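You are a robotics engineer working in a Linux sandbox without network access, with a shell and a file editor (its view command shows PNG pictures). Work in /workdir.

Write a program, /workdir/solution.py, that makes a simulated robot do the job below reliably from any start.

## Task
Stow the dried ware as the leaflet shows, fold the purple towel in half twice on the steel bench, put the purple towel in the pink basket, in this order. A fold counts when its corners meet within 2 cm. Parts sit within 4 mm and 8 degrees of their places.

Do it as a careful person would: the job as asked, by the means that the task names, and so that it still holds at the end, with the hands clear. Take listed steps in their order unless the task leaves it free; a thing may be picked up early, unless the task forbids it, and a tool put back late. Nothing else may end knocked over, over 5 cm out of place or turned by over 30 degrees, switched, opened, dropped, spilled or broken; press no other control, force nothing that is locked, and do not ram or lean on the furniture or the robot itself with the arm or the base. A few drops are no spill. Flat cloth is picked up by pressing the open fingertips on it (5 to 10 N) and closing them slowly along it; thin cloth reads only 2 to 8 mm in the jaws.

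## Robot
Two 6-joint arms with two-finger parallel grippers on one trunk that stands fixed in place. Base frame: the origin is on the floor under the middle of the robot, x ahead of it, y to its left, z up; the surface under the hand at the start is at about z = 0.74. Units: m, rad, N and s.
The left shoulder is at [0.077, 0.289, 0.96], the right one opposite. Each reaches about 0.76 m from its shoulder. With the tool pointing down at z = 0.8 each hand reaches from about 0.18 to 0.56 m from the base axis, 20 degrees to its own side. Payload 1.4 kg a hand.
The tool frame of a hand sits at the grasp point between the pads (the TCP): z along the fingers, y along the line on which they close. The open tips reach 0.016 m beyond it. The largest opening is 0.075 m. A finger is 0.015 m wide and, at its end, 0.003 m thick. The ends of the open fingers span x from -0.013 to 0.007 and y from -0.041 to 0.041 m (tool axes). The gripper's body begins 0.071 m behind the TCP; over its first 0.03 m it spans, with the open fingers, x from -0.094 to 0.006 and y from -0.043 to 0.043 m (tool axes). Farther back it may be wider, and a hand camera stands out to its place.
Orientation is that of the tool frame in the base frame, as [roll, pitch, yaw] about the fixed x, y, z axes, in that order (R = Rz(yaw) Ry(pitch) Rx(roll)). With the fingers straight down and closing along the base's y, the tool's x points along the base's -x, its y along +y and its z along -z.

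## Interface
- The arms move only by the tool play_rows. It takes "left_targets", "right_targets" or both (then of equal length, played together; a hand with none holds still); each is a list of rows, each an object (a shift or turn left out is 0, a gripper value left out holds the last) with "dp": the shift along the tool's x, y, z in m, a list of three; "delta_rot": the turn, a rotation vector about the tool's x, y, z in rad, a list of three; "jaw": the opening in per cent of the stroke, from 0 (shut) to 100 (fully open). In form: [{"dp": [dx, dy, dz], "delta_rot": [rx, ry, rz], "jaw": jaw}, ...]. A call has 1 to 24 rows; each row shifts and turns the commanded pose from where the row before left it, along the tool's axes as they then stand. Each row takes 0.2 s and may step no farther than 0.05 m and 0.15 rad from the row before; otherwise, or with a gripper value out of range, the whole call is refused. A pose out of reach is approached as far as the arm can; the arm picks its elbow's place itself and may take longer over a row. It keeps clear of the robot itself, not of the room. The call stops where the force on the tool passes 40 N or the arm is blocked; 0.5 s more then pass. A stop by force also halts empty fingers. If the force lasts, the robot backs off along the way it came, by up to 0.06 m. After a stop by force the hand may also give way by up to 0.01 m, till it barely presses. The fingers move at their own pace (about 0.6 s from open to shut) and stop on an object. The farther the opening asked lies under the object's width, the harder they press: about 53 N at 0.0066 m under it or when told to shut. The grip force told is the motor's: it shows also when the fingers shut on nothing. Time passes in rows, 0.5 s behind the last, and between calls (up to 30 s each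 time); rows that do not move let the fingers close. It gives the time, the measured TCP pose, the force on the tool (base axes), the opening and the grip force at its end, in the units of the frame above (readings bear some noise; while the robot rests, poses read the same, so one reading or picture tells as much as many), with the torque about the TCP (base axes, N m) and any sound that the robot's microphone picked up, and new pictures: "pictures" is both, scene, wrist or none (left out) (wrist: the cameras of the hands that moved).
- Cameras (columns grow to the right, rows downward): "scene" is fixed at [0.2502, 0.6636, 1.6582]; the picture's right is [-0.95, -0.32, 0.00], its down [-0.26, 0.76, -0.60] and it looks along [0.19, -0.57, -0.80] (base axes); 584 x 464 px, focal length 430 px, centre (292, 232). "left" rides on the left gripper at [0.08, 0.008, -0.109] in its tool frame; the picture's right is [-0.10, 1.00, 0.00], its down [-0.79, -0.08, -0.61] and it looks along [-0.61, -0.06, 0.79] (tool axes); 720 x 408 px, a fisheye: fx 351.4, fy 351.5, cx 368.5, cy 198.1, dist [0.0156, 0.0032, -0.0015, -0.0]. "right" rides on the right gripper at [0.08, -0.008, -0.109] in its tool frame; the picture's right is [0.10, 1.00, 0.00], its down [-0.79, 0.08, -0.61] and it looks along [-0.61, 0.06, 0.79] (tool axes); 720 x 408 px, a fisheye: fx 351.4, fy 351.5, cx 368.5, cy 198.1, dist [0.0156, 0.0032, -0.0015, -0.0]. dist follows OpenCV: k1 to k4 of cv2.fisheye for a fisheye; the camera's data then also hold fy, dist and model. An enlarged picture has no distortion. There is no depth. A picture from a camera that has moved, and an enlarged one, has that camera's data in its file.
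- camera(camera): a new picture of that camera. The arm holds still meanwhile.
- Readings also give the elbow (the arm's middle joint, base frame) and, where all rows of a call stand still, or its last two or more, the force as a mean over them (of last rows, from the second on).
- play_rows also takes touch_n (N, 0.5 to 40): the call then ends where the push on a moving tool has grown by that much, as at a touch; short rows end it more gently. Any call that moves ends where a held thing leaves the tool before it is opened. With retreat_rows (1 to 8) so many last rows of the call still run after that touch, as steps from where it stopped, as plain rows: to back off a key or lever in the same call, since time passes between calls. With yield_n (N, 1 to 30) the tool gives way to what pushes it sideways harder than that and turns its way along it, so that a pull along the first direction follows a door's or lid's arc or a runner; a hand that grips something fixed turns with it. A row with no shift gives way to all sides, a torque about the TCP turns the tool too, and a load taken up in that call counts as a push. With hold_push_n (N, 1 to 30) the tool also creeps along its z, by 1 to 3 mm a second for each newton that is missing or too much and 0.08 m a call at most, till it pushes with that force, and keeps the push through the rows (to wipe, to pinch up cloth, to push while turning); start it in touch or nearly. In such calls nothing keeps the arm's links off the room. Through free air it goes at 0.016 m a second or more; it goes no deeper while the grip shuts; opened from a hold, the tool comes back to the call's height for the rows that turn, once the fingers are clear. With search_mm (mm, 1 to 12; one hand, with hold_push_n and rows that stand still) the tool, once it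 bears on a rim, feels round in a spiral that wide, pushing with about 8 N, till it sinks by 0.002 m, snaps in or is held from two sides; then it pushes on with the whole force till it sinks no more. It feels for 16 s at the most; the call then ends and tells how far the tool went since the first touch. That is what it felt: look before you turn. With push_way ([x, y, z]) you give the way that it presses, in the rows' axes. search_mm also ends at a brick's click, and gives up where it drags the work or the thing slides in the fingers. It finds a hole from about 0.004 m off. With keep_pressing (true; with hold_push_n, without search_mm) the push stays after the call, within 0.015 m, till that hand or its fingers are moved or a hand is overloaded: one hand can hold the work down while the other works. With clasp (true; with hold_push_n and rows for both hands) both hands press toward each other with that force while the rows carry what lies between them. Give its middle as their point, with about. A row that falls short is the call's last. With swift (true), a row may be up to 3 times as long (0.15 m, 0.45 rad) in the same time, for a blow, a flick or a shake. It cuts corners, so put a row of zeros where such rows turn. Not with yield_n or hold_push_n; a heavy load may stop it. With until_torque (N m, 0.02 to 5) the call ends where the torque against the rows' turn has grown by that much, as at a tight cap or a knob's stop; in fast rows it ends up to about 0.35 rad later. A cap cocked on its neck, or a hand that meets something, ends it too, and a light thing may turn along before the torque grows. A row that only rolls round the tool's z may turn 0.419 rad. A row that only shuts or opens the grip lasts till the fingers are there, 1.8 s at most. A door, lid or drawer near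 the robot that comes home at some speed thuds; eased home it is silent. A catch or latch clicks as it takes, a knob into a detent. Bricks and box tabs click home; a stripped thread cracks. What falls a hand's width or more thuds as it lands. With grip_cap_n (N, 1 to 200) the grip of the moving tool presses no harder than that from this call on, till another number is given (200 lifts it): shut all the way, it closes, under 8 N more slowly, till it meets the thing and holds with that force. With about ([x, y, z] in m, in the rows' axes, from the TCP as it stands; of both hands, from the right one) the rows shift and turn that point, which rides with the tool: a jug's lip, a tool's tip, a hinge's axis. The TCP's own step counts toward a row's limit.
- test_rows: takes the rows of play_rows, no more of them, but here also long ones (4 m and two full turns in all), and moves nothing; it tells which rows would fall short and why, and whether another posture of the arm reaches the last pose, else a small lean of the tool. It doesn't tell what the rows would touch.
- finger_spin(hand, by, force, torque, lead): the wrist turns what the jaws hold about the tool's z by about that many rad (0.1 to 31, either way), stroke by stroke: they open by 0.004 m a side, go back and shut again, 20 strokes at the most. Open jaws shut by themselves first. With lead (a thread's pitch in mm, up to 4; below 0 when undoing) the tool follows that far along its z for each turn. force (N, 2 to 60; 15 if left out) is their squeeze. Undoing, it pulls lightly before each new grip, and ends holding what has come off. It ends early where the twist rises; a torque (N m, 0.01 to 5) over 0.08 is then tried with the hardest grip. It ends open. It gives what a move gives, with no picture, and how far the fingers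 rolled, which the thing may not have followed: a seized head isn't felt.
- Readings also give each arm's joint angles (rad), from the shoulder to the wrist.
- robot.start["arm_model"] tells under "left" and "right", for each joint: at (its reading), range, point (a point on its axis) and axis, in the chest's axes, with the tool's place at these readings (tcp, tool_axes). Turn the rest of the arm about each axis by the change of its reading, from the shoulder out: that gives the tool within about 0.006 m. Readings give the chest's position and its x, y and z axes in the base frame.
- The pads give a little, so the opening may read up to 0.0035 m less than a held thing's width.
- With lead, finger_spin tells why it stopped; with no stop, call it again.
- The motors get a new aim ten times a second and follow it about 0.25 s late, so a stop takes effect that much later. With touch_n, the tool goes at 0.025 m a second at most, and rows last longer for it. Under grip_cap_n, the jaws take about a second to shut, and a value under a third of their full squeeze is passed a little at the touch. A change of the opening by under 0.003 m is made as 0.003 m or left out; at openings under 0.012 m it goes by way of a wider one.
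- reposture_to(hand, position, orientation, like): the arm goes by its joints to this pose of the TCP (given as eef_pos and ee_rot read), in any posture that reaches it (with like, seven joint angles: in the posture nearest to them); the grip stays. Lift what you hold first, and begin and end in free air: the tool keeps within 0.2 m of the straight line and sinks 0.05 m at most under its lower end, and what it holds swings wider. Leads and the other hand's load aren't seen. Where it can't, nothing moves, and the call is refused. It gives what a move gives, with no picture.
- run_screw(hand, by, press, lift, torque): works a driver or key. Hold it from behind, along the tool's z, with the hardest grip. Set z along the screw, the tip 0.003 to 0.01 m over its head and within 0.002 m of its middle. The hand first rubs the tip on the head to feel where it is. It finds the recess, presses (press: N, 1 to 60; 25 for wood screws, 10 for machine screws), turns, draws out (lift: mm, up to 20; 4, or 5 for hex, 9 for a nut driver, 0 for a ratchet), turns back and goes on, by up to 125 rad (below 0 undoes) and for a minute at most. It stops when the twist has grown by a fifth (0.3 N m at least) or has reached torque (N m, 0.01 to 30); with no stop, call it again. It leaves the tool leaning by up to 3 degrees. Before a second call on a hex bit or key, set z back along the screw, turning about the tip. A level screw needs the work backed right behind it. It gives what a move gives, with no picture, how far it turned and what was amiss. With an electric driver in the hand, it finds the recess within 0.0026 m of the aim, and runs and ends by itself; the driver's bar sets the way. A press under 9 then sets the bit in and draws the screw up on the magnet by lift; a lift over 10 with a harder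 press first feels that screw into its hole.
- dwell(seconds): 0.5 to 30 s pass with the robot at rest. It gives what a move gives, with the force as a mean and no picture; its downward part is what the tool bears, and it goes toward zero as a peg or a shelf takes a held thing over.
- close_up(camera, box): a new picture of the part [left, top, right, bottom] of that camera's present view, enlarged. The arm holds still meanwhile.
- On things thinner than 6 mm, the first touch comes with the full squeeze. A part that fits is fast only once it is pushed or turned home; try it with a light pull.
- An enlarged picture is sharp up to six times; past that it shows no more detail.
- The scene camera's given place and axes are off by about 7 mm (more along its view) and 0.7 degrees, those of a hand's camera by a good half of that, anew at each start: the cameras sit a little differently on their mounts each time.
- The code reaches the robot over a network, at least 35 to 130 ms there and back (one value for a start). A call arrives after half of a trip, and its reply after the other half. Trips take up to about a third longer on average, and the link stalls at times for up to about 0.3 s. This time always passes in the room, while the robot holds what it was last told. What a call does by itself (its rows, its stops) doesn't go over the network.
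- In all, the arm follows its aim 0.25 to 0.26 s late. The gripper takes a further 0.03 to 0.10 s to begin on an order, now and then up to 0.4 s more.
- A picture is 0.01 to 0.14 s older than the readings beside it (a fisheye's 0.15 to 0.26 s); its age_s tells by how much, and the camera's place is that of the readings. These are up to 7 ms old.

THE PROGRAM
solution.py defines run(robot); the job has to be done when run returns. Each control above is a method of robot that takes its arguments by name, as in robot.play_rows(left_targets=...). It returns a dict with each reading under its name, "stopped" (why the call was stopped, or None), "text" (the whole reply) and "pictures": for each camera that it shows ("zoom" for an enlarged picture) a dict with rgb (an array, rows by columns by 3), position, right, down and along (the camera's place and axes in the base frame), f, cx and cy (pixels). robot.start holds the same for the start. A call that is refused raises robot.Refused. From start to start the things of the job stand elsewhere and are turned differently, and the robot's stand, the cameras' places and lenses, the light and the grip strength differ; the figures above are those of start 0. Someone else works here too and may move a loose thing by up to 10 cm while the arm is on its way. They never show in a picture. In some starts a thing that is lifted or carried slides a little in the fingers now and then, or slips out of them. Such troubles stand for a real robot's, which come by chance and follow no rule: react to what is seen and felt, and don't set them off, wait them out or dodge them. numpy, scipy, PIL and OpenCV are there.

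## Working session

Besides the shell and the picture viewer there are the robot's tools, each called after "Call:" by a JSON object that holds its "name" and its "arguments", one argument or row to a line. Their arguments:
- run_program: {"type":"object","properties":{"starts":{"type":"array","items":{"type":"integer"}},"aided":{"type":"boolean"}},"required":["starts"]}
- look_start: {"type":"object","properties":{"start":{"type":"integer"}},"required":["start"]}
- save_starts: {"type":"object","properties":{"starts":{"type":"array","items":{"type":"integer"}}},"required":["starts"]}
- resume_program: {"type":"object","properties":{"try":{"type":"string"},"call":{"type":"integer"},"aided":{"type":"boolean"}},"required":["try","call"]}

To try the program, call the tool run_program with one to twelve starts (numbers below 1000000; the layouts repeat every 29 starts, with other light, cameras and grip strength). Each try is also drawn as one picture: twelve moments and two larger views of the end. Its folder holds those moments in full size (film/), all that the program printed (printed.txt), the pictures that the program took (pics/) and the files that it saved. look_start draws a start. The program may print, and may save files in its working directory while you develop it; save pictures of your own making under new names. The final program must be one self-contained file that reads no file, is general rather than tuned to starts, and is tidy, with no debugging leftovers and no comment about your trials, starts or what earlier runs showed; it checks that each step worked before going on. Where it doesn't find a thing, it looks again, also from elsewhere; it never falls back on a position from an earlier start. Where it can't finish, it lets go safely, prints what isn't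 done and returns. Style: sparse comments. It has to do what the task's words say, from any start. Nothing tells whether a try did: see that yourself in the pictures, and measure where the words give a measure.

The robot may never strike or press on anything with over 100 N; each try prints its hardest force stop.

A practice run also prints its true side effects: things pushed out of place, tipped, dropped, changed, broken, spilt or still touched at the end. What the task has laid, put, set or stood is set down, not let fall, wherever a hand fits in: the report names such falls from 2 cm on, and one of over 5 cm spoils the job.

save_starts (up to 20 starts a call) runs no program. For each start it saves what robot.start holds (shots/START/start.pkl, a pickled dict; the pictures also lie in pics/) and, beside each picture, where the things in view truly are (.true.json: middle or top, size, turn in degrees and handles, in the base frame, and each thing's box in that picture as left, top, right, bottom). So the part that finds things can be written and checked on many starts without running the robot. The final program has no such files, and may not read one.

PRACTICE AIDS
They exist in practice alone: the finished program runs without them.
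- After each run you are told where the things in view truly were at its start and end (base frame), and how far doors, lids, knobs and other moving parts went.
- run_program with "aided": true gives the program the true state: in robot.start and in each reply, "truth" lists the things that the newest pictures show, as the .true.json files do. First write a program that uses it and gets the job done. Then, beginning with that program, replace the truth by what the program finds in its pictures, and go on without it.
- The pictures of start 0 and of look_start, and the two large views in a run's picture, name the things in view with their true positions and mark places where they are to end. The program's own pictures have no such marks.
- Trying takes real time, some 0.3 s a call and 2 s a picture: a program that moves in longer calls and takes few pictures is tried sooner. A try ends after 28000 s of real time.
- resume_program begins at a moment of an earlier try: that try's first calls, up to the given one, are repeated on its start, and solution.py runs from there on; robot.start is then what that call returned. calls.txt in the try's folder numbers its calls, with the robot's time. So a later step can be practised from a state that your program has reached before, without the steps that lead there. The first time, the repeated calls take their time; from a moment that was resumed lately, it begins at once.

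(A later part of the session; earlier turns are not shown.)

```bash
cd /workdir && cat src/d_room.py
```

```text
WARE = {BOWL: BOWLS, LARGE_BASIN: 1, SMALL_BASIN: 1}
SURE = {BOWL: 0.62, SMALL_BASIN: 0.42, LARGE_BASIN: 0.42}
CLEAR = {BOWL: 0.47, SMALL_BASIN: 0.21, LARGE_BASIN: 0.21, LADLE: 0.25}
STANDING, ASKEW = vec(0.004, 0.004, 0.001, 0.015, 0.015, 1e-5), vec(0.004, 0.004, 0.005, 0.08, 0.08, 1e-5)


def hand_points(p, R, gap):
    """Points on a hand's outside: those of the fingers, and those of its body and camera."""
    finger = np.array([[0, 3, 16], [6, 7, -12], [-22, 5, -12], [8, 17, -40], [-38, 12, -40], [8, 24, -68], [-50, 22, -68]]) * 1e-3
    body = [(x, y, z) for x in (0.006, -0.045, -0.094) for y in (-0.05, 0, 0.05) for z in (-0.07, -0.11)]
    body += [(x, y, z) for x in (0.05, 0.098) for y in (-0.024, 0.024) for z in (-0.095, -0.135)]
    body += [(x, y, z) for x in (-0.005, -0.085) for y in (-0.04, 0.04) for z in (-0.17, -0.24)]
    fingers = np.concatenate([(finger + vec(0, gap / 2, 0)) * (1, s, 1) for s in (1, -1)])
    return p + fingers @ R.T, p + np.array(body) @ R.T


class Room:
    """What the cameras have shown: things that stand still serve as landmarks for the arms' calibration."""

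    def __init__(self, body):
        self.body, self.robot = body, body.robot
        self.views, self.things = [], []
        self.fixed, self.stand, self.left_bound = 0, None, np.inf
        self.cloth = np.zeros((0, 2))

    def all_of(self, kind):
        return [t for t in self.things if t.kind is kind]

    def snap(self, arm):
        return View(self.robot.camera(camera=arm.side)["pictures"][arm.side], arm)

    def mark(self, view, reach, others=()):
        others = [*self.things, *others]
        for thing in self.things:
            view.marks.pop(thing, None)
            if thing.landmark and np.linalg.norm(thing.p - view.p) < 0.8:
                marks, count = view.trace(thing, reach, others)
                close = (np.abs(view.misfit(thing, marks)[0]) < 0.5 * reach).sum()
                if close >= max(8, 0.45 * count):
                    view.marks[thing] = marks

    def take_in(self, view, doubt=0.02, others=()):
        """Adds a picture: finds where it was taken from, and improves the calibration by it."""
        view.align([t for t in self.things if t.landmark and np.linalg.norm(t.p - view.p) < 0.8], [*self.things, *others], doubt)
        self.mark(view, 3, others)
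        for old in self.views[:-6] if self.fixed else ():
            old.shed()
        self.views = self.views[:self.fixed] + self.views[self.fixed:][-30:] + [view]
        adjust(self.views, (30, 10, 3, 1) if doubt > 0.03 else (6, 2))
        self.mark(view, 2, others)
        adjust(self.views, (1,))
        view.arm.slack = view.x
        return view

    def look(self, arm, others=()):
        return self.take_in(self.snap(arm), others=others)

    def locate(self, view, kind, around, span=0.14):
        """A vessel that is not on the list, at or near a place, as this picture shows it; or None."""
        seen = Thing(kind, around, spread=STANDING)
        if view.polish(seen, self.things) > CLEAR[kind] and seen.tilt < 3.5 and self.free(seen.p, 0.09):
            return seen
        for _, guess in view.spot(kind, at(around, BENCH + 0.01), span, LOOSE, self.things, heights=(0.01, 0.01), most=5):
            seen = Thing(kind, guess.p, guess.R, ASKEW)
            if self.free(seen.p, 0.09) and view.polish(seen, self.things) > CLEAR[kind]:
                return seen
        return None

    def ground(self, p, radius):
        """The height of the flat support under a disc; None if the disc lies over an edge or the towel."""
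        if len(self.cloth) and np.linalg.norm(self.cloth - p[:2], axis=1).min() < radius + 0.015:
            return None
        plates = [(t, vec(0, 0, 0), vec(0.17, 0.16), TRAY_FLOOR) for t in self.all_of(TRAY)]
        for thing, middle, half, z in [*plates, (self.stand, vec(0, -0.1245, 0), vec(0.098, 0.2225), BENCH + 0.005)]:
            beyond = (np.abs((p - thing.p) @ thing.R - middle)[:2] - half).max()
            if beyond < radius + 0.004:
                return z if beyond < -radius - 0.012 else None
        return BENCH

    def clearance(self, points, skip=()):
        """About how far the nearest of these points stays from the bench and what stands on it."""
        gaps = [points[:, 2] - BENCH - 0.008, np.maximum(points[:, 0] - 0.11, np.abs(points[:, 1]) - 0.24),
                self.left_bound - points[:, 1]]
        for thing in self.things:
            if thing.kind.radius and thing not in skip:
                gaps.append(np.maximum(np.linalg.norm((points - thing.p)[:, :2], axis=1) - thing.kind.radius,
                                       points[:, 2] - thing.p[2] - thing.kind.height))
        local = (points - self.stand.p) @ self.stand.R
        for a, b in (*POSTS, RAIL, *PEGS):
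            t = ((local - a) @ (b - a) / ((b - a) @ (b - a))).clip(0, 1)
            gaps.append(np.linalg.norm(local - a - t[:, None] * (b - a), axis=1) - 0.015)
        return np.min(gaps)

    def find_fingers(self, view):
        """The fingers' outline tells how the camera sits on its mount."""
        arm, fingers = view.arm, Thing(FINGERS, np.zeros(3))
        fingers.outline = finger_outline(view.gap)
        if not any(v.arm is arm for v in self.views):
            trials = grid(*[(0.0135, 0.0015)] * 3)
            arm.x[11:14] -= trials[view.votes(fingers, trials, 2).argmax(), :3] @ view.hand[1]
            view.update()
        view.marks[fingers] = view.trace(fingers, 3)[0]
        view.mask()

    def explore(self, view):
        """Takes in a picture of an arm that is not calibrated yet, and the bowls that it shows."""
        count = sum(v.arm is view.arm and len(v.marks) > 1 for v in self.views)
        self.find_fingers(view)
        if count:
            self.take_in(view, (0.08, 0.06, 0.045)[min(count, 3) - 1])
        else:
            self.views.append(view)
        if len(self.all_of(BOWL)) < BOWLS or not count:
            spotted = view.spot(BOWL, at(view.p + 0.25 * view.R[:, 2], TRAY_FLOOR), 0.35, LOOSE, self.things,
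                                step=0.008, heights=(0.02, 0.02))
            bowls = [Thing(BOWL, t.p, t.R, ASKEW) for share, t in spotted if share > 0.7 and np.linalg.norm(t.p - view.p) < 0.5]
            clear = [view.polish(bowl, self.things) for bowl in bowls]
            for bowl, score in zip(bowls, clear):
                # A basin's bright floor looks much like a bowl, but its edge is less clear.
                if score > max(CLEAR[BOWL], 0.87 * max(clear)) and self.free(bowl.p, 0.11):
                    marks = view.trace(bowl, 2, self.things)[0]
                    self.things.append(Thing(BOWL, at(bowl.p, TRAY_FLOOR)))
                    view.marks[self.things[-1]] = marks
            adjust(self.views, (30, 10, 3, 1))
        view.maps = {}

    def free(self, places, room):
        out = np.ones(np.shape(places)[:-1], bool)
        for thing in self.things:
            if thing.kind.discs:
                out &= np.linalg.norm((places - thing.p)[..., :2], axis=-1) > room
        return out

    def vote(self, views, kind, around, span, step=0.006, turns=None, R=None, room=0.0):
        """The best place for a thing by several pictures, fitted to them; with its agreement."""
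        thing = Thing(kind, at(around, kind.foot), R, ROUND if turns is None else ON_BENCH)
        trials = grid((span[0], step), (span[1], step), None, None, None, turns)
        trials = trials[self.free(thing.p + trials[:, :3], room)]
        places, score = thing.p + trials[:, :3], np.zeros(len(trials))
        for view in views:
            near = np.linalg.norm(places - view.p, axis=1) < 0.6
            near &= view.sees(view.project(places), -1000 * np.abs(kind.outline[:, :2]).max())
            if near.any():
                score[near] += np.maximum(view.votes(thing, trials[near], 4, 32) - 0.25, 0)
        best = 0.0, np.zeros(6)
        for _ in range(3):
            thing.x = thing.mean = trials[score.argmax()]
            score[np.linalg.norm(trials[:, :2] - thing.x[:2], axis=1) < 2.5 * step] = 0
            best = max(best, (self.refit(views, thing), thing.x), key=lambda f: f[0])
        share, thing.x = best
        thing.mean = thing.x * (1, 1, 0, 0, 0, 1)
        return thing, share

    def refit(self, views, thing, reaches=(10, 6, 3, 2)):
        """Fits one thing to several pictures; gives the share of its visible outline that agrees."""
        views = [v for v in views if np.linalg.norm(thing.p - v.p) < 0.6]
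        for reach in reaches:
            traced = [(v, v.trace(thing, reach, self.things)[0]) for v in views]
            for _ in range(2):
                sums = [v.normal_equations(thing, marks, 0.6 * reach) for v, marks in traced]
                A, b = sum(s[0] for s in sums) + np.zeros((6, 6)), sum(s[1] for s in sums) + np.zeros(6)
                T = thing.twists * thing.spread
                thing.x = thing.x - thing.spread * np.linalg.solve(
                    T.T @ A @ T + np.eye(6), T.T @ b + (thing.x - thing.mean) / thing.spread)
        return self.agreement(views, thing)

    def agreement(self, views, thing):
        shares = np.array([v.agreement(thing, self.things) for v in views if np.linalg.norm(thing.p - v.p) < 0.6] + [(0, 0.1)])
        return shares[:, 0] @ shares[:, 1] / max(shares[:, 1].sum(), 0.6)

    def forget(self, thing):
        self.things.remove(thing)
        for view in self.views:
            view.marks.pop(thing, None)

    def take_stock(self):
        """Drops what was wrongly taken for a bowl, and seeks missing ware in the pictures so far."""
        for bowl in self.all_of(BOWL):
            if self.agreement(self.views, bowl) < 0.45:
                self.forget(bowl)
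        for kind, count in WARE.items():
            while len(self.all_of(kind)) < count and self.seek(kind, (0.4, -0.1), (0.26, 0.66), SURE[kind], room=0.115):
                pass
        return all(len(self.all_of(kind)) >= count for kind, count in WARE.items())

    def settle(self):
        for reach in (3, 2):
            for view in self.views:
                self.mark(view, reach)
            adjust(self.views, (reach / 2,) * 2)

    def vantage(self, arm, target, R, distance=0.3, above=20):
        """A hand's pose from which its camera sees the target just over the fingertips."""
        ray = vec(-np.sin(np.radians(38 - above)), 0, np.cos(np.radians(38 - above)))
        return target - R @ (arm.mount[0] + distance * ray), R

    def seek(self, kind, around, span, least, views=None, **search):
        """Adds a thing if the pictures so far show it clearly."""
        thing, share = self.vote(views or self.views, kind, around, span, **search)
        if share < least:
            return None
        self.things.append(thing)
        self.settle()
        return thing

    def ware_middles(self):
        """For each arm that has ware on its side: the middle of that ware."""
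        places = {arm: [t.p for t in self.things if t.kind.discs and t.p[1] * arm.sign > 0] for arm in self.body.arms}
        return {arm: at(np.mean(p, axis=0), BENCH + 0.04) for arm, p in places.items() if p}

    def tour(self, poses):
        self.body.move({arm: [pose] for arm, pose in poses.items()}, rest=3, jaw=OPEN)
        for arm in poses:
            self.explore(self.snap(arm))

    def survey(self, swing=0):
        """Finds the ware, the trays and the stand, and calibrates both arms on them; swing varies the views."""
        arms, middles = self.body.arms, {}
        for arm in arms:
            arm.x, arm.slack = arm.mean.copy(), np.zeros(6)
        for places in (((0.25, 0.24), (0.22, -0.46)), ((0.3, 0.33), (0.2, -0.58)), ((0.3, 0.15), (0.3, -0.35))):
            if len(middles) < 2:
                self.tour({arm: (at(p, 0.98), tool(0, 0, swing)) for arm, p in zip(arms, places) if arm not in middles})
                middles = self.ware_middles()
        if len(middles) < 2:
            raise Again("no bowls were found")
        for tilt, roll, distance in ((22, -75, 0.29), (8, 35, 0.33), (20, -20, 0.3)):
            self.tour({arm: self.vantage(arm, p, tool(arm.azimuth(p), tilt, roll * arm.sign + swing), distance)
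                       for arm, p in middles.items()})
            self.take_stock()
            middles.update(self.ware_middles())
        for arm, p in middles.items():
            self.seek(TRAY, p, (0.12, 0.12), 0.6, [v for v in self.views if v.arm is arm], step=0.008, turns=(0.2, 0.05))
        middle = np.mean([p[1] for p in middles.values()])
        self.tour({arm: (vec(0.37, middle + 0.17 * arm.sign, 0.96), tool(-20 * arm.sign, 15, swing)) for arm in arms})
        ring, share = self.vote(self.views[-4:], RING, (0.6, middle), (0.15, 0.3), room=0.12)
        if share > 0.5:
            self.stand = self.seek(STAND, ring.p, (0.003, 0.003), 0.3, step=0.003, turns=(0.3, 0.01))
        rich = min(sum(v.arm is arm and len(v.marks) > 3 for v in self.views) for arm in arms)
        if self.stand is None or len(self.all_of(BOWL)) < BOWLS - 1 or rich < 3:
            raise Again("the stand and the ware were not found")
        self.fixed = len(self.views)
        self.left_bound = max(t.p[1] for t in self.all_of(BOWL)) + 0.095
        cloth = np.concatenate([v.on_level(np.argwhere(purple(v.rgb)[::4, ::4])[:, ::-1] * 4, BENCH + 0.01)[:, :2]
                                for v in self.views[-2:]])
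        self.cloth = cloth[np.linalg.norm(cloth - np.median(cloth, axis=0), axis=1) < 0.22] if len(cloth) else cloth
```

```bash
cd /workdir && cat src/a_core.py src/b_arm.py
```

```text
"""Stows the ware on its stand, folds the towel twice and puts it in the basket."""
from contextlib import suppress
from itertools import islice, product

import cv2
import numpy as np
from scipy import ndimage
from scipy.spatial.transform import Rotation

BENCH = 0.74
TIP = 0.016
OPEN = 0.075
BOWLS, LADLES = 6, 3
UP = np.array([0.0, 0.0, 1.0])


class GiveUp(Exception):
    """A step cannot be finished."""


    """An attempt went wrong; it may work after a new look."""


class OutOfReach(Again):
    """An arm cannot take a pose."""


def vec(*a):
    return np.array(a, float)


def at(p, z):
    return vec(p[0], p[1], z)


def unit(v):
    v = np.asarray(v, float)
    return v / (np.linalg.norm(v, axis=-1, keepdims=True) + 1e-12)


def dist(a, b):
    return float(np.hypot(a[0] - b[0], a[1] - b[1]))


def heading(deg):
    return vec(np.cos(np.radians(deg)), np.sin(np.radians(deg)), 0)


def bearing(v):
    return float(np.degrees(np.arctan2(v[1], v[0])))


def wrap(deg):
    return (deg + 180) % 360 - 180


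def turn(v):
    return cv2.Rodrigues(np.asarray(v, float).reshape(3, 1))[0]


def turn_of(R):
    return Rotation.from_matrix(R).as_rotvec()


def about(axis, deg):
    return turn(unit(axis) * np.radians(deg))


def tool(az=0.0, tilt=0.0, roll=0.0):
    """Tool axes: fingers leaning by tilt from straight down toward az, then rolled."""
    return about(UP, az) @ about((0, 1, 0), -tilt) @ about(UP, roll) @ np.diag([-1.0, 1.0, -1.0])


class Chain:
    """An arm's geometry; angles are the six real joints."""

    AXIS_AT = np.array([[0.06, 0, 0], [0.08, 0, 0], [0.08, 0, 0.264],
                        [0.325, 0, 0.324], [0.399, 0, 0.324], [0.434, 0, 0.324]])
    TCP_AT = vec(0.5653, 0, 0.28)
    TCP_AXES = np.array([[0, 0, 1.0], [0, 1, 0], [-1, 0, 0]])
    ZERO = vec(0, 0, np.pi / 2, 0, np.pi / 2, 0)
    MASSES = ((1.3, vec(0.08, 0, 0.13)), (0.9, vec(0.2, 0, 0.315)), (0.45, vec(0.38, 0, 0.35)),
              (0.4, vec(0.42, 0, 0.325)), (0.7, vec(0.49, 0, 0.31)))

    def __init__(self, side, start):
        self.sign = s = 1 if side == "left" else -1
        self.origin = np.round(start["chest position"], 3) + vec(0, 0.3 * s, 0)
        self.axes = np.array([[0, 0, -s], [0, 1, 0], [0, 1, 0], [0, 1, 0], [0, 0, s], [-s, 0, 0]], float)
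        self.range = np.delete(np.array(start["arm_model"][side]["range"]), 2, axis=0)

    def frames(self, q):
        R, t, out = np.eye(3), self.origin, []
        for point, axis, angle in zip(self.AXIS_AT, self.axes, q - self.ZERO):
            r = turn(axis * angle)
            t, R = t + R @ (point - r @ point), R @ r
            out.append((t, R))
        return out

    def pose(self, q):
        t, R = self.frames(q)[-1]
        return t + R @ self.TCP_AT, R @ self.TCP_AXES

    def load(self, q, burden=0.0):
        """Torque of the arm's weight and a mass in its hand at each joint."""
        frames, torque = self.frames(q), np.zeros(6)
        mass, moment = burden, burden * (frames[5][0] + frames[5][1] @ self.TCP_AT)
        for i in range(5, 0, -1):
            (t, R), (m, centre) = frames[i], self.MASSES[i - 1]
            mass, moment = mass + m, moment + m * (t + R @ centre)
            lever, axis = moment - mass * (t + R @ self.AXIS_AT[i]), R @ self.axes[i]
            torque[i] = 9.81 * (axis[1] * lever[0] - axis[0] * lever[1])
        return torque

    def solve(self, p, R):
        """Joint angles for a pose, and how far (rad) the elbow is from straight; below 0: out of reach."""
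        w = p - 0.1663 * R[:, 2] - 0.044 * R[:, 0] - self.origin - self.AXIS_AT[0]
        az = np.arctan2(w[1], w[0])
        out, side = vec(np.cos(az), np.sin(az), 0), vec(-np.sin(az), np.cos(az), 0)
        z = R[:, 2]
        yaw, pitch = np.arcsin(np.clip(z @ side, -1, 1)), np.arctan2(-z[2], z @ out)
        r, h = w @ out - 0.074 * np.cos(pitch) - 0.02, w[2] + 0.074 * np.sin(pitch)
        a, b, d = 0.264, 0.2522, np.hypot(r, h)
        shoulder = np.pi / 2 - np.arctan2(h, r) - np.arccos(np.clip((a * a + d * d - b * b) / (2 * a * d), -1, 1))
        elbow = np.pi + 0.2402 - np.arccos(np.clip((a * a + b * b - d * d) / (2 * a * b), -1, 1))
        x0 = -(out * np.sin(pitch) + UP * np.cos(pitch))
        roll = np.arctan2(R[:, 0] @ np.cross(z, x0), R[:, 0] @ x0)
        q = vec(-self.sign * az, shoulder, elbow, pitch - shoulder - elbow + np.pi / 2,
                np.pi / 2 + self.sign * yaw, -self.sign * roll)
        return q, 12 * (a + b - d)


class Camera:
    """A picture with the place and axes (right, down, along) it was taken from."""

    def __init__(self, data, p=None, R=None):
        self.data, self.rgb = data, data["rgb"]
        self.p = np.array(data["position"], float) if p is None else p
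        if R is None:
            u, _, v = np.linalg.svd(np.c_[data["right"], data["down"], data["along"]])
            R = u @ v
        self.R = R
        self.f = vec(data["f"], data.get("fy", data["f"]))
        self.centre = vec(data["cx"], data["cy"])
        self.dist = data.get("dist")
        self.size = vec(*self.rgb.shape[1::-1])
        self.room = np.ones(self.rgb.shape[:2], np.float32)

    def _bend(self, t):
        k, t2 = self.dist, t * t
        return t * (1 + t2 * (k[0] + t2 * (k[1] + t2 * (k[2] + t2 * k[3]))))

    def project(self, points):
        d = (np.asarray(points, float) - self.p) @ self.R
        if self.dist is None:
            return self.centre + self.f * d[..., :2] / np.maximum(d[..., 2:], 1e-4)
        r = np.hypot(d[..., :1], d[..., 1:2]) + 1e-12
        return self.centre + self.f * d[..., :2] / r * self._bend(np.arctan2(r, d[..., 2:]))

    def rays(self, pixels):
        m = (np.asarray(pixels, float) - self.centre) / self.f
        if self.dist is None:
            return unit(np.concatenate([m, np.ones_like(m[..., :1])], -1)) @ self.R.T
        t = r = np.hypot(m[..., :1], m[..., 1:]) + 1e-12
        for _ in range(6):
            t = t + r - self._bend(t)
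        return np.concatenate([m / r * np.sin(t), np.cos(t)], -1) @ self.R.T

    def on_level(self, pixels, z):
        d = self.rays(pixels)
        return self.p + d * ((z - self.p[2]) / np.minimum(d[..., 2:], -1e-3))

    def sees(self, pixels, margin=3):
        return np.all((pixels > margin) & (pixels < self.size - margin), axis=-1)


def sample(image, pixels):
    flat = np.asarray(pixels, np.float32).reshape(-1, 2)
    grid = np.r_[flat, np.zeros((-len(flat) % 512 or 512, 2), np.float32)].reshape(-1, 512, 2) - 0.5
    out = cv2.remap(image, grid[..., 0], grid[..., 1], cv2.INTER_LINEAR, borderMode=cv2.BORDER_REPLICATE)
    return out.reshape((-1,) + image.shape[2:])[:len(flat)].reshape(np.shape(pixels)[:-1] + image.shape[2:])


class Arm:
    """One arm. All poses given to it and read from it are true ones, by its calibration."""

    # Joint offsets, shift and lean of the foot, shift and turn of the camera on its mount, sag per N m.
    MEAN = np.radians(np.r_[0, -0.4, np.zeros(8), -0.7, np.zeros(6), 0.075, 0.14, 0.45])
    SPREAD = np.r_[[0.01, 0.017, 0.017, 0.05, 0.04, 0.06], [0.015] * 3, [0.005] * 2, [0.004] * 3, [0.005] * 3,
                   np.radians([0.03, 0.06, 0.2])]
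    GIVE = sorted(product(range(0, 50, 2), range(-15, 16, 5)), key=lambda give: give[0] + 2.1 * abs(give[1]))

    def __init__(self, robot, side):
        self.robot, self.side = robot, side
        self.chain = Chain(side, robot.start)
        self.sign = self.chain.sign
        self.foot = self.chain.origin + Chain.AXIS_AT[0]
        self.x, self.mean, self.spread = self.MEAN.copy(), self.MEAN, self.SPREAD
        self.slack = np.zeros(6)
        self.burden = 0.0
        self.reply = robot.start
        self.aim = self.read_pose()
        cam = Camera(robot.start["pictures"][side])
        self.mount = self.aim[1].T @ (cam.p - self.aim[0]), self.aim[1].T @ cam.R

    def read_pose(self):
        return (np.array(self.reply[self.side + "_eef_pos"], float),
                Rotation.from_euler("xyz", self.reply[self.side + "_ee_rot"]).as_matrix())

    @property
    def q(self):
        return np.delete(np.array(self.reply[self.side + "_joint angles"], float), 2)

    @property
    def gap(self):
        return self.reply[self.side + "_finger_gap"]

    @property
    def pose(self):
        return self.true_pose(self.q)

    @property
    def p(self):
        return self.pose[0]

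    @property
    def R(self):
        return self.pose[1]

    def bent(self, load, slack):
        return self.x[:6] + np.r_[0, self.x[17:20], 0, 0] * load + slack

    def lean(self):
        return turn(np.r_[self.x[9:11], 0])

    def placed(self, p, R):
        """From the chain's frame to the room."""
        lean = self.lean()
        return self.foot + self.x[6:9] + (p - self.foot) @ lean.T, lean @ R

    def true_pose(self, q):
        return self.placed(*self.chain.pose(q + self.bent(self.chain.load(q, self.burden), self.slack)))

    def camera_in_hand(self):
        return self.mount[0] + self.x[11:14], turn(self.x[14:17]) @ self.mount[1]

    def solve(self, p, R):
        """Motor angles for a true pose, and the room (rad) left to the limits."""
        lean = self.lean()
        q, stretch = self.chain.solve(self.foot + (p - self.foot - self.x[6:9]) @ lean, lean.T @ R)
        q = q - self.bent(self.chain.load(q, self.burden), self.slack)
        return q, min((q - self.chain.range[:, 0]).min(), (self.chain.range[:, 1] - q).min(), stretch)

    def spare(self, p, R):
        return self.solve(p, R)[1]

    def goal(self):
        """The true pose that the present command stands for."""
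        return self.true_pose(self.chain.solve(*self.aim)[0])

    def azimuth(self, p):
        return bearing(np.asarray(p, float)[:2] - self.foot[:2])

    def leaned(self, p, R, spare=0.03):
        """The pose, leaned outward and rolled no more than its reach needs."""
        axis = np.cross(heading(self.azimuth(p)), UP)
        for lean, roll in self.GIVE:
            axes = about(axis, lean) @ R @ about(UP, roll)
            if self.spare(p, axes) > spare:
                return p, axes
        raise OutOfReach(f"the {self.side} hand cannot reach {np.round(p, 3)}")

    def midway(self, a, b):
        """The pose halfway between two, turned the way round that the wrist can go."""
        return (a[0] + b[0]) / 2, self.true_pose((self.solve(*a)[0] + self.solve(*b)[0]) / 2)[1]

    def row_to(self, aim, jaw=None):
        (p0, R0), (p1, R1) = self.aim, aim
        self.aim = aim
        row = {"dp": (R0.T @ (p1 - p0)).tolist(), "delta_rot": turn_of(R0.T @ R1).tolist()}
        if jaw is not None:
            row["jaw"] = float(np.clip(jaw / OPEN * 100, 0, 100))
        return row


def steps_between(a, b, step, angle):
    return max(1, int(np.ceil(max(np.linalg.norm(b[0] - a[0]) / step,
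                                  np.linalg.norm(turn_of(a[1].T @ b[1])) / angle) - 1e-6)))


def blend(a, b, t):
    return a[0] + (b[0] - a[0]) * t, a[1] @ turn(turn_of(a[1].T @ b[1]) * t)


class Robot:
    """Both arms; plays paths of true poses."""

    def __init__(self, robot):
        self.robot = robot
        self.left, self.right = self.arms = Arm(robot, "left"), Arm(robot, "right")
        self.reply = robot.start

    def take(self, reply):
        self.reply = self.left.reply = self.right.reply = reply
        return reply

    def play(self, rows, **options):
        """rows: {arm: list}. Tells whether it ended at a touch that was asked for; other stops raise Again."""
        count = len(next(iter(rows.values())))
        size = int(np.ceil(count / np.ceil(count / 24)))
        for i in range(0, count, size):
            try:
                reply = self.take(self.robot.play_rows(
                    **{arm.side + "_targets": r[i:i + size] for arm, r in rows.items()}, **options))
                stopped = reply["stopped"] or ("out of reach" if "hand out of reach" in reply["text"] else None)
            except self.robot.Refused as why:
                stopped = f"refused: {why}"
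            if stopped:
                for arm in rows:
                    arm.aim = arm.read_pose()
                if "as much as was asked" in stopped:
                    return True
                raise (OutOfReach if "reach" in stopped else Again)(stopped)
        for arm in rows:
            if "hold_push_n" in options or np.linalg.norm(arm.read_pose()[0] - arm.aim[0]) > 0.02:
                arm.aim = arm.read_pose()
        return False

    def aims(self, paths, step, angle):
        """Commands along paths {arm: [(p, R), ...]} of equal length; R None keeps the axes."""
        now, aims = {arm: arm.goal() for arm in paths}, []
        for legs in zip(*paths.values()):
            to = {arm: (np.asarray(p, float), now[arm][1] if R is None else R) for arm, (p, R) in zip(paths, legs)}
            stages = [to]
            if any(np.linalg.norm(turn_of(now[arm][1].T @ to[arm][1])) > 1.6 for arm in paths):
                stages = [{arm: arm.midway(now[arm], to[arm]) for arm in paths}, to]
            for to in stages:
                n = max(steps_between(now[arm], to[arm], step, angle) for arm in paths)
                aims += [{arm: arm.chain.pose(arm.solve(*arm.leaned(*blend(now[arm], to[arm], (i + 1) / n)))[0])
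                          for arm in paths} for i in range(n)]
                now = to
        return aims

    def move(self, paths, step=0.035, angle=0.12, jaw=None, rest=0, **options):
        rows = {arm: [] for arm in paths}
        for aims in self.aims(paths, step, angle):
            n = max(steps_between(arm.aim, aim, 0.049, 0.147) for arm, aim in aims.items())
            for arm, aim in aims.items():
                rows[arm] += [arm.row_to(blend(arm.aim, aim, 1 / (n - i)), jaw) for i in range(n)]
        for arm in paths:
            rows[arm] += [{}] * rest
        return self.play(rows, **options)

    def go(self, arm, p, R=None, **options):
        return self.move({arm: [(p, R)]}, **options)

    def shift(self, arm, by, **options):
        return self.go(arm, arm.goal()[0] + by, **options)

    def trim(self, arm, p, R, within=0.001, tries=3):
        """Corrects the command till the soft joints have brought the hand to a pose."""
        for _ in range(tries):
            (at_p, at_R), (aim_p, aim_R) = arm.pose, arm.goal()
            if np.linalg.norm(p - at_p) < within and np.linalg.norm(turn_of(R @ at_R.T)) < 0.02:
                break
            self.go(arm, aim_p + p - at_p, R @ at_R.T @ aim_R, step=0.01, rest=1)

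    def grip(self, arms, gap, rows=1, by=0 * UP, **options):
        """Brings the jaws to a gap, in so many even rows, while the hands shift by a little."""
        return self.play({arm: [arm.row_to((arm.aim[0] + arm.aim[1] @ arm.R.T @ by / rows, arm.aim[1]), g)
                                for g in np.linspace(arm.gap, gap, rows + 1)[1:]] for arm in arms}, **options)

    def anchor(self, arms):
        """Pressing shifts the robot's own command by an unknown amount; in free air, this sets it anew."""
        for arm in arms:
            with suppress(self.robot.Refused):
                self.take(self.robot.reposture_to(
                    hand=arm.side, position=arm.aim[0].tolist(), like=self.reply[arm.side + "_joint angles"],
                    orientation=Rotation.from_matrix(arm.aim[1]).as_euler("xyz").tolist()))

    def dwell(self, seconds=0.5):
        return self.take(self.robot.dwell(seconds=seconds))
```

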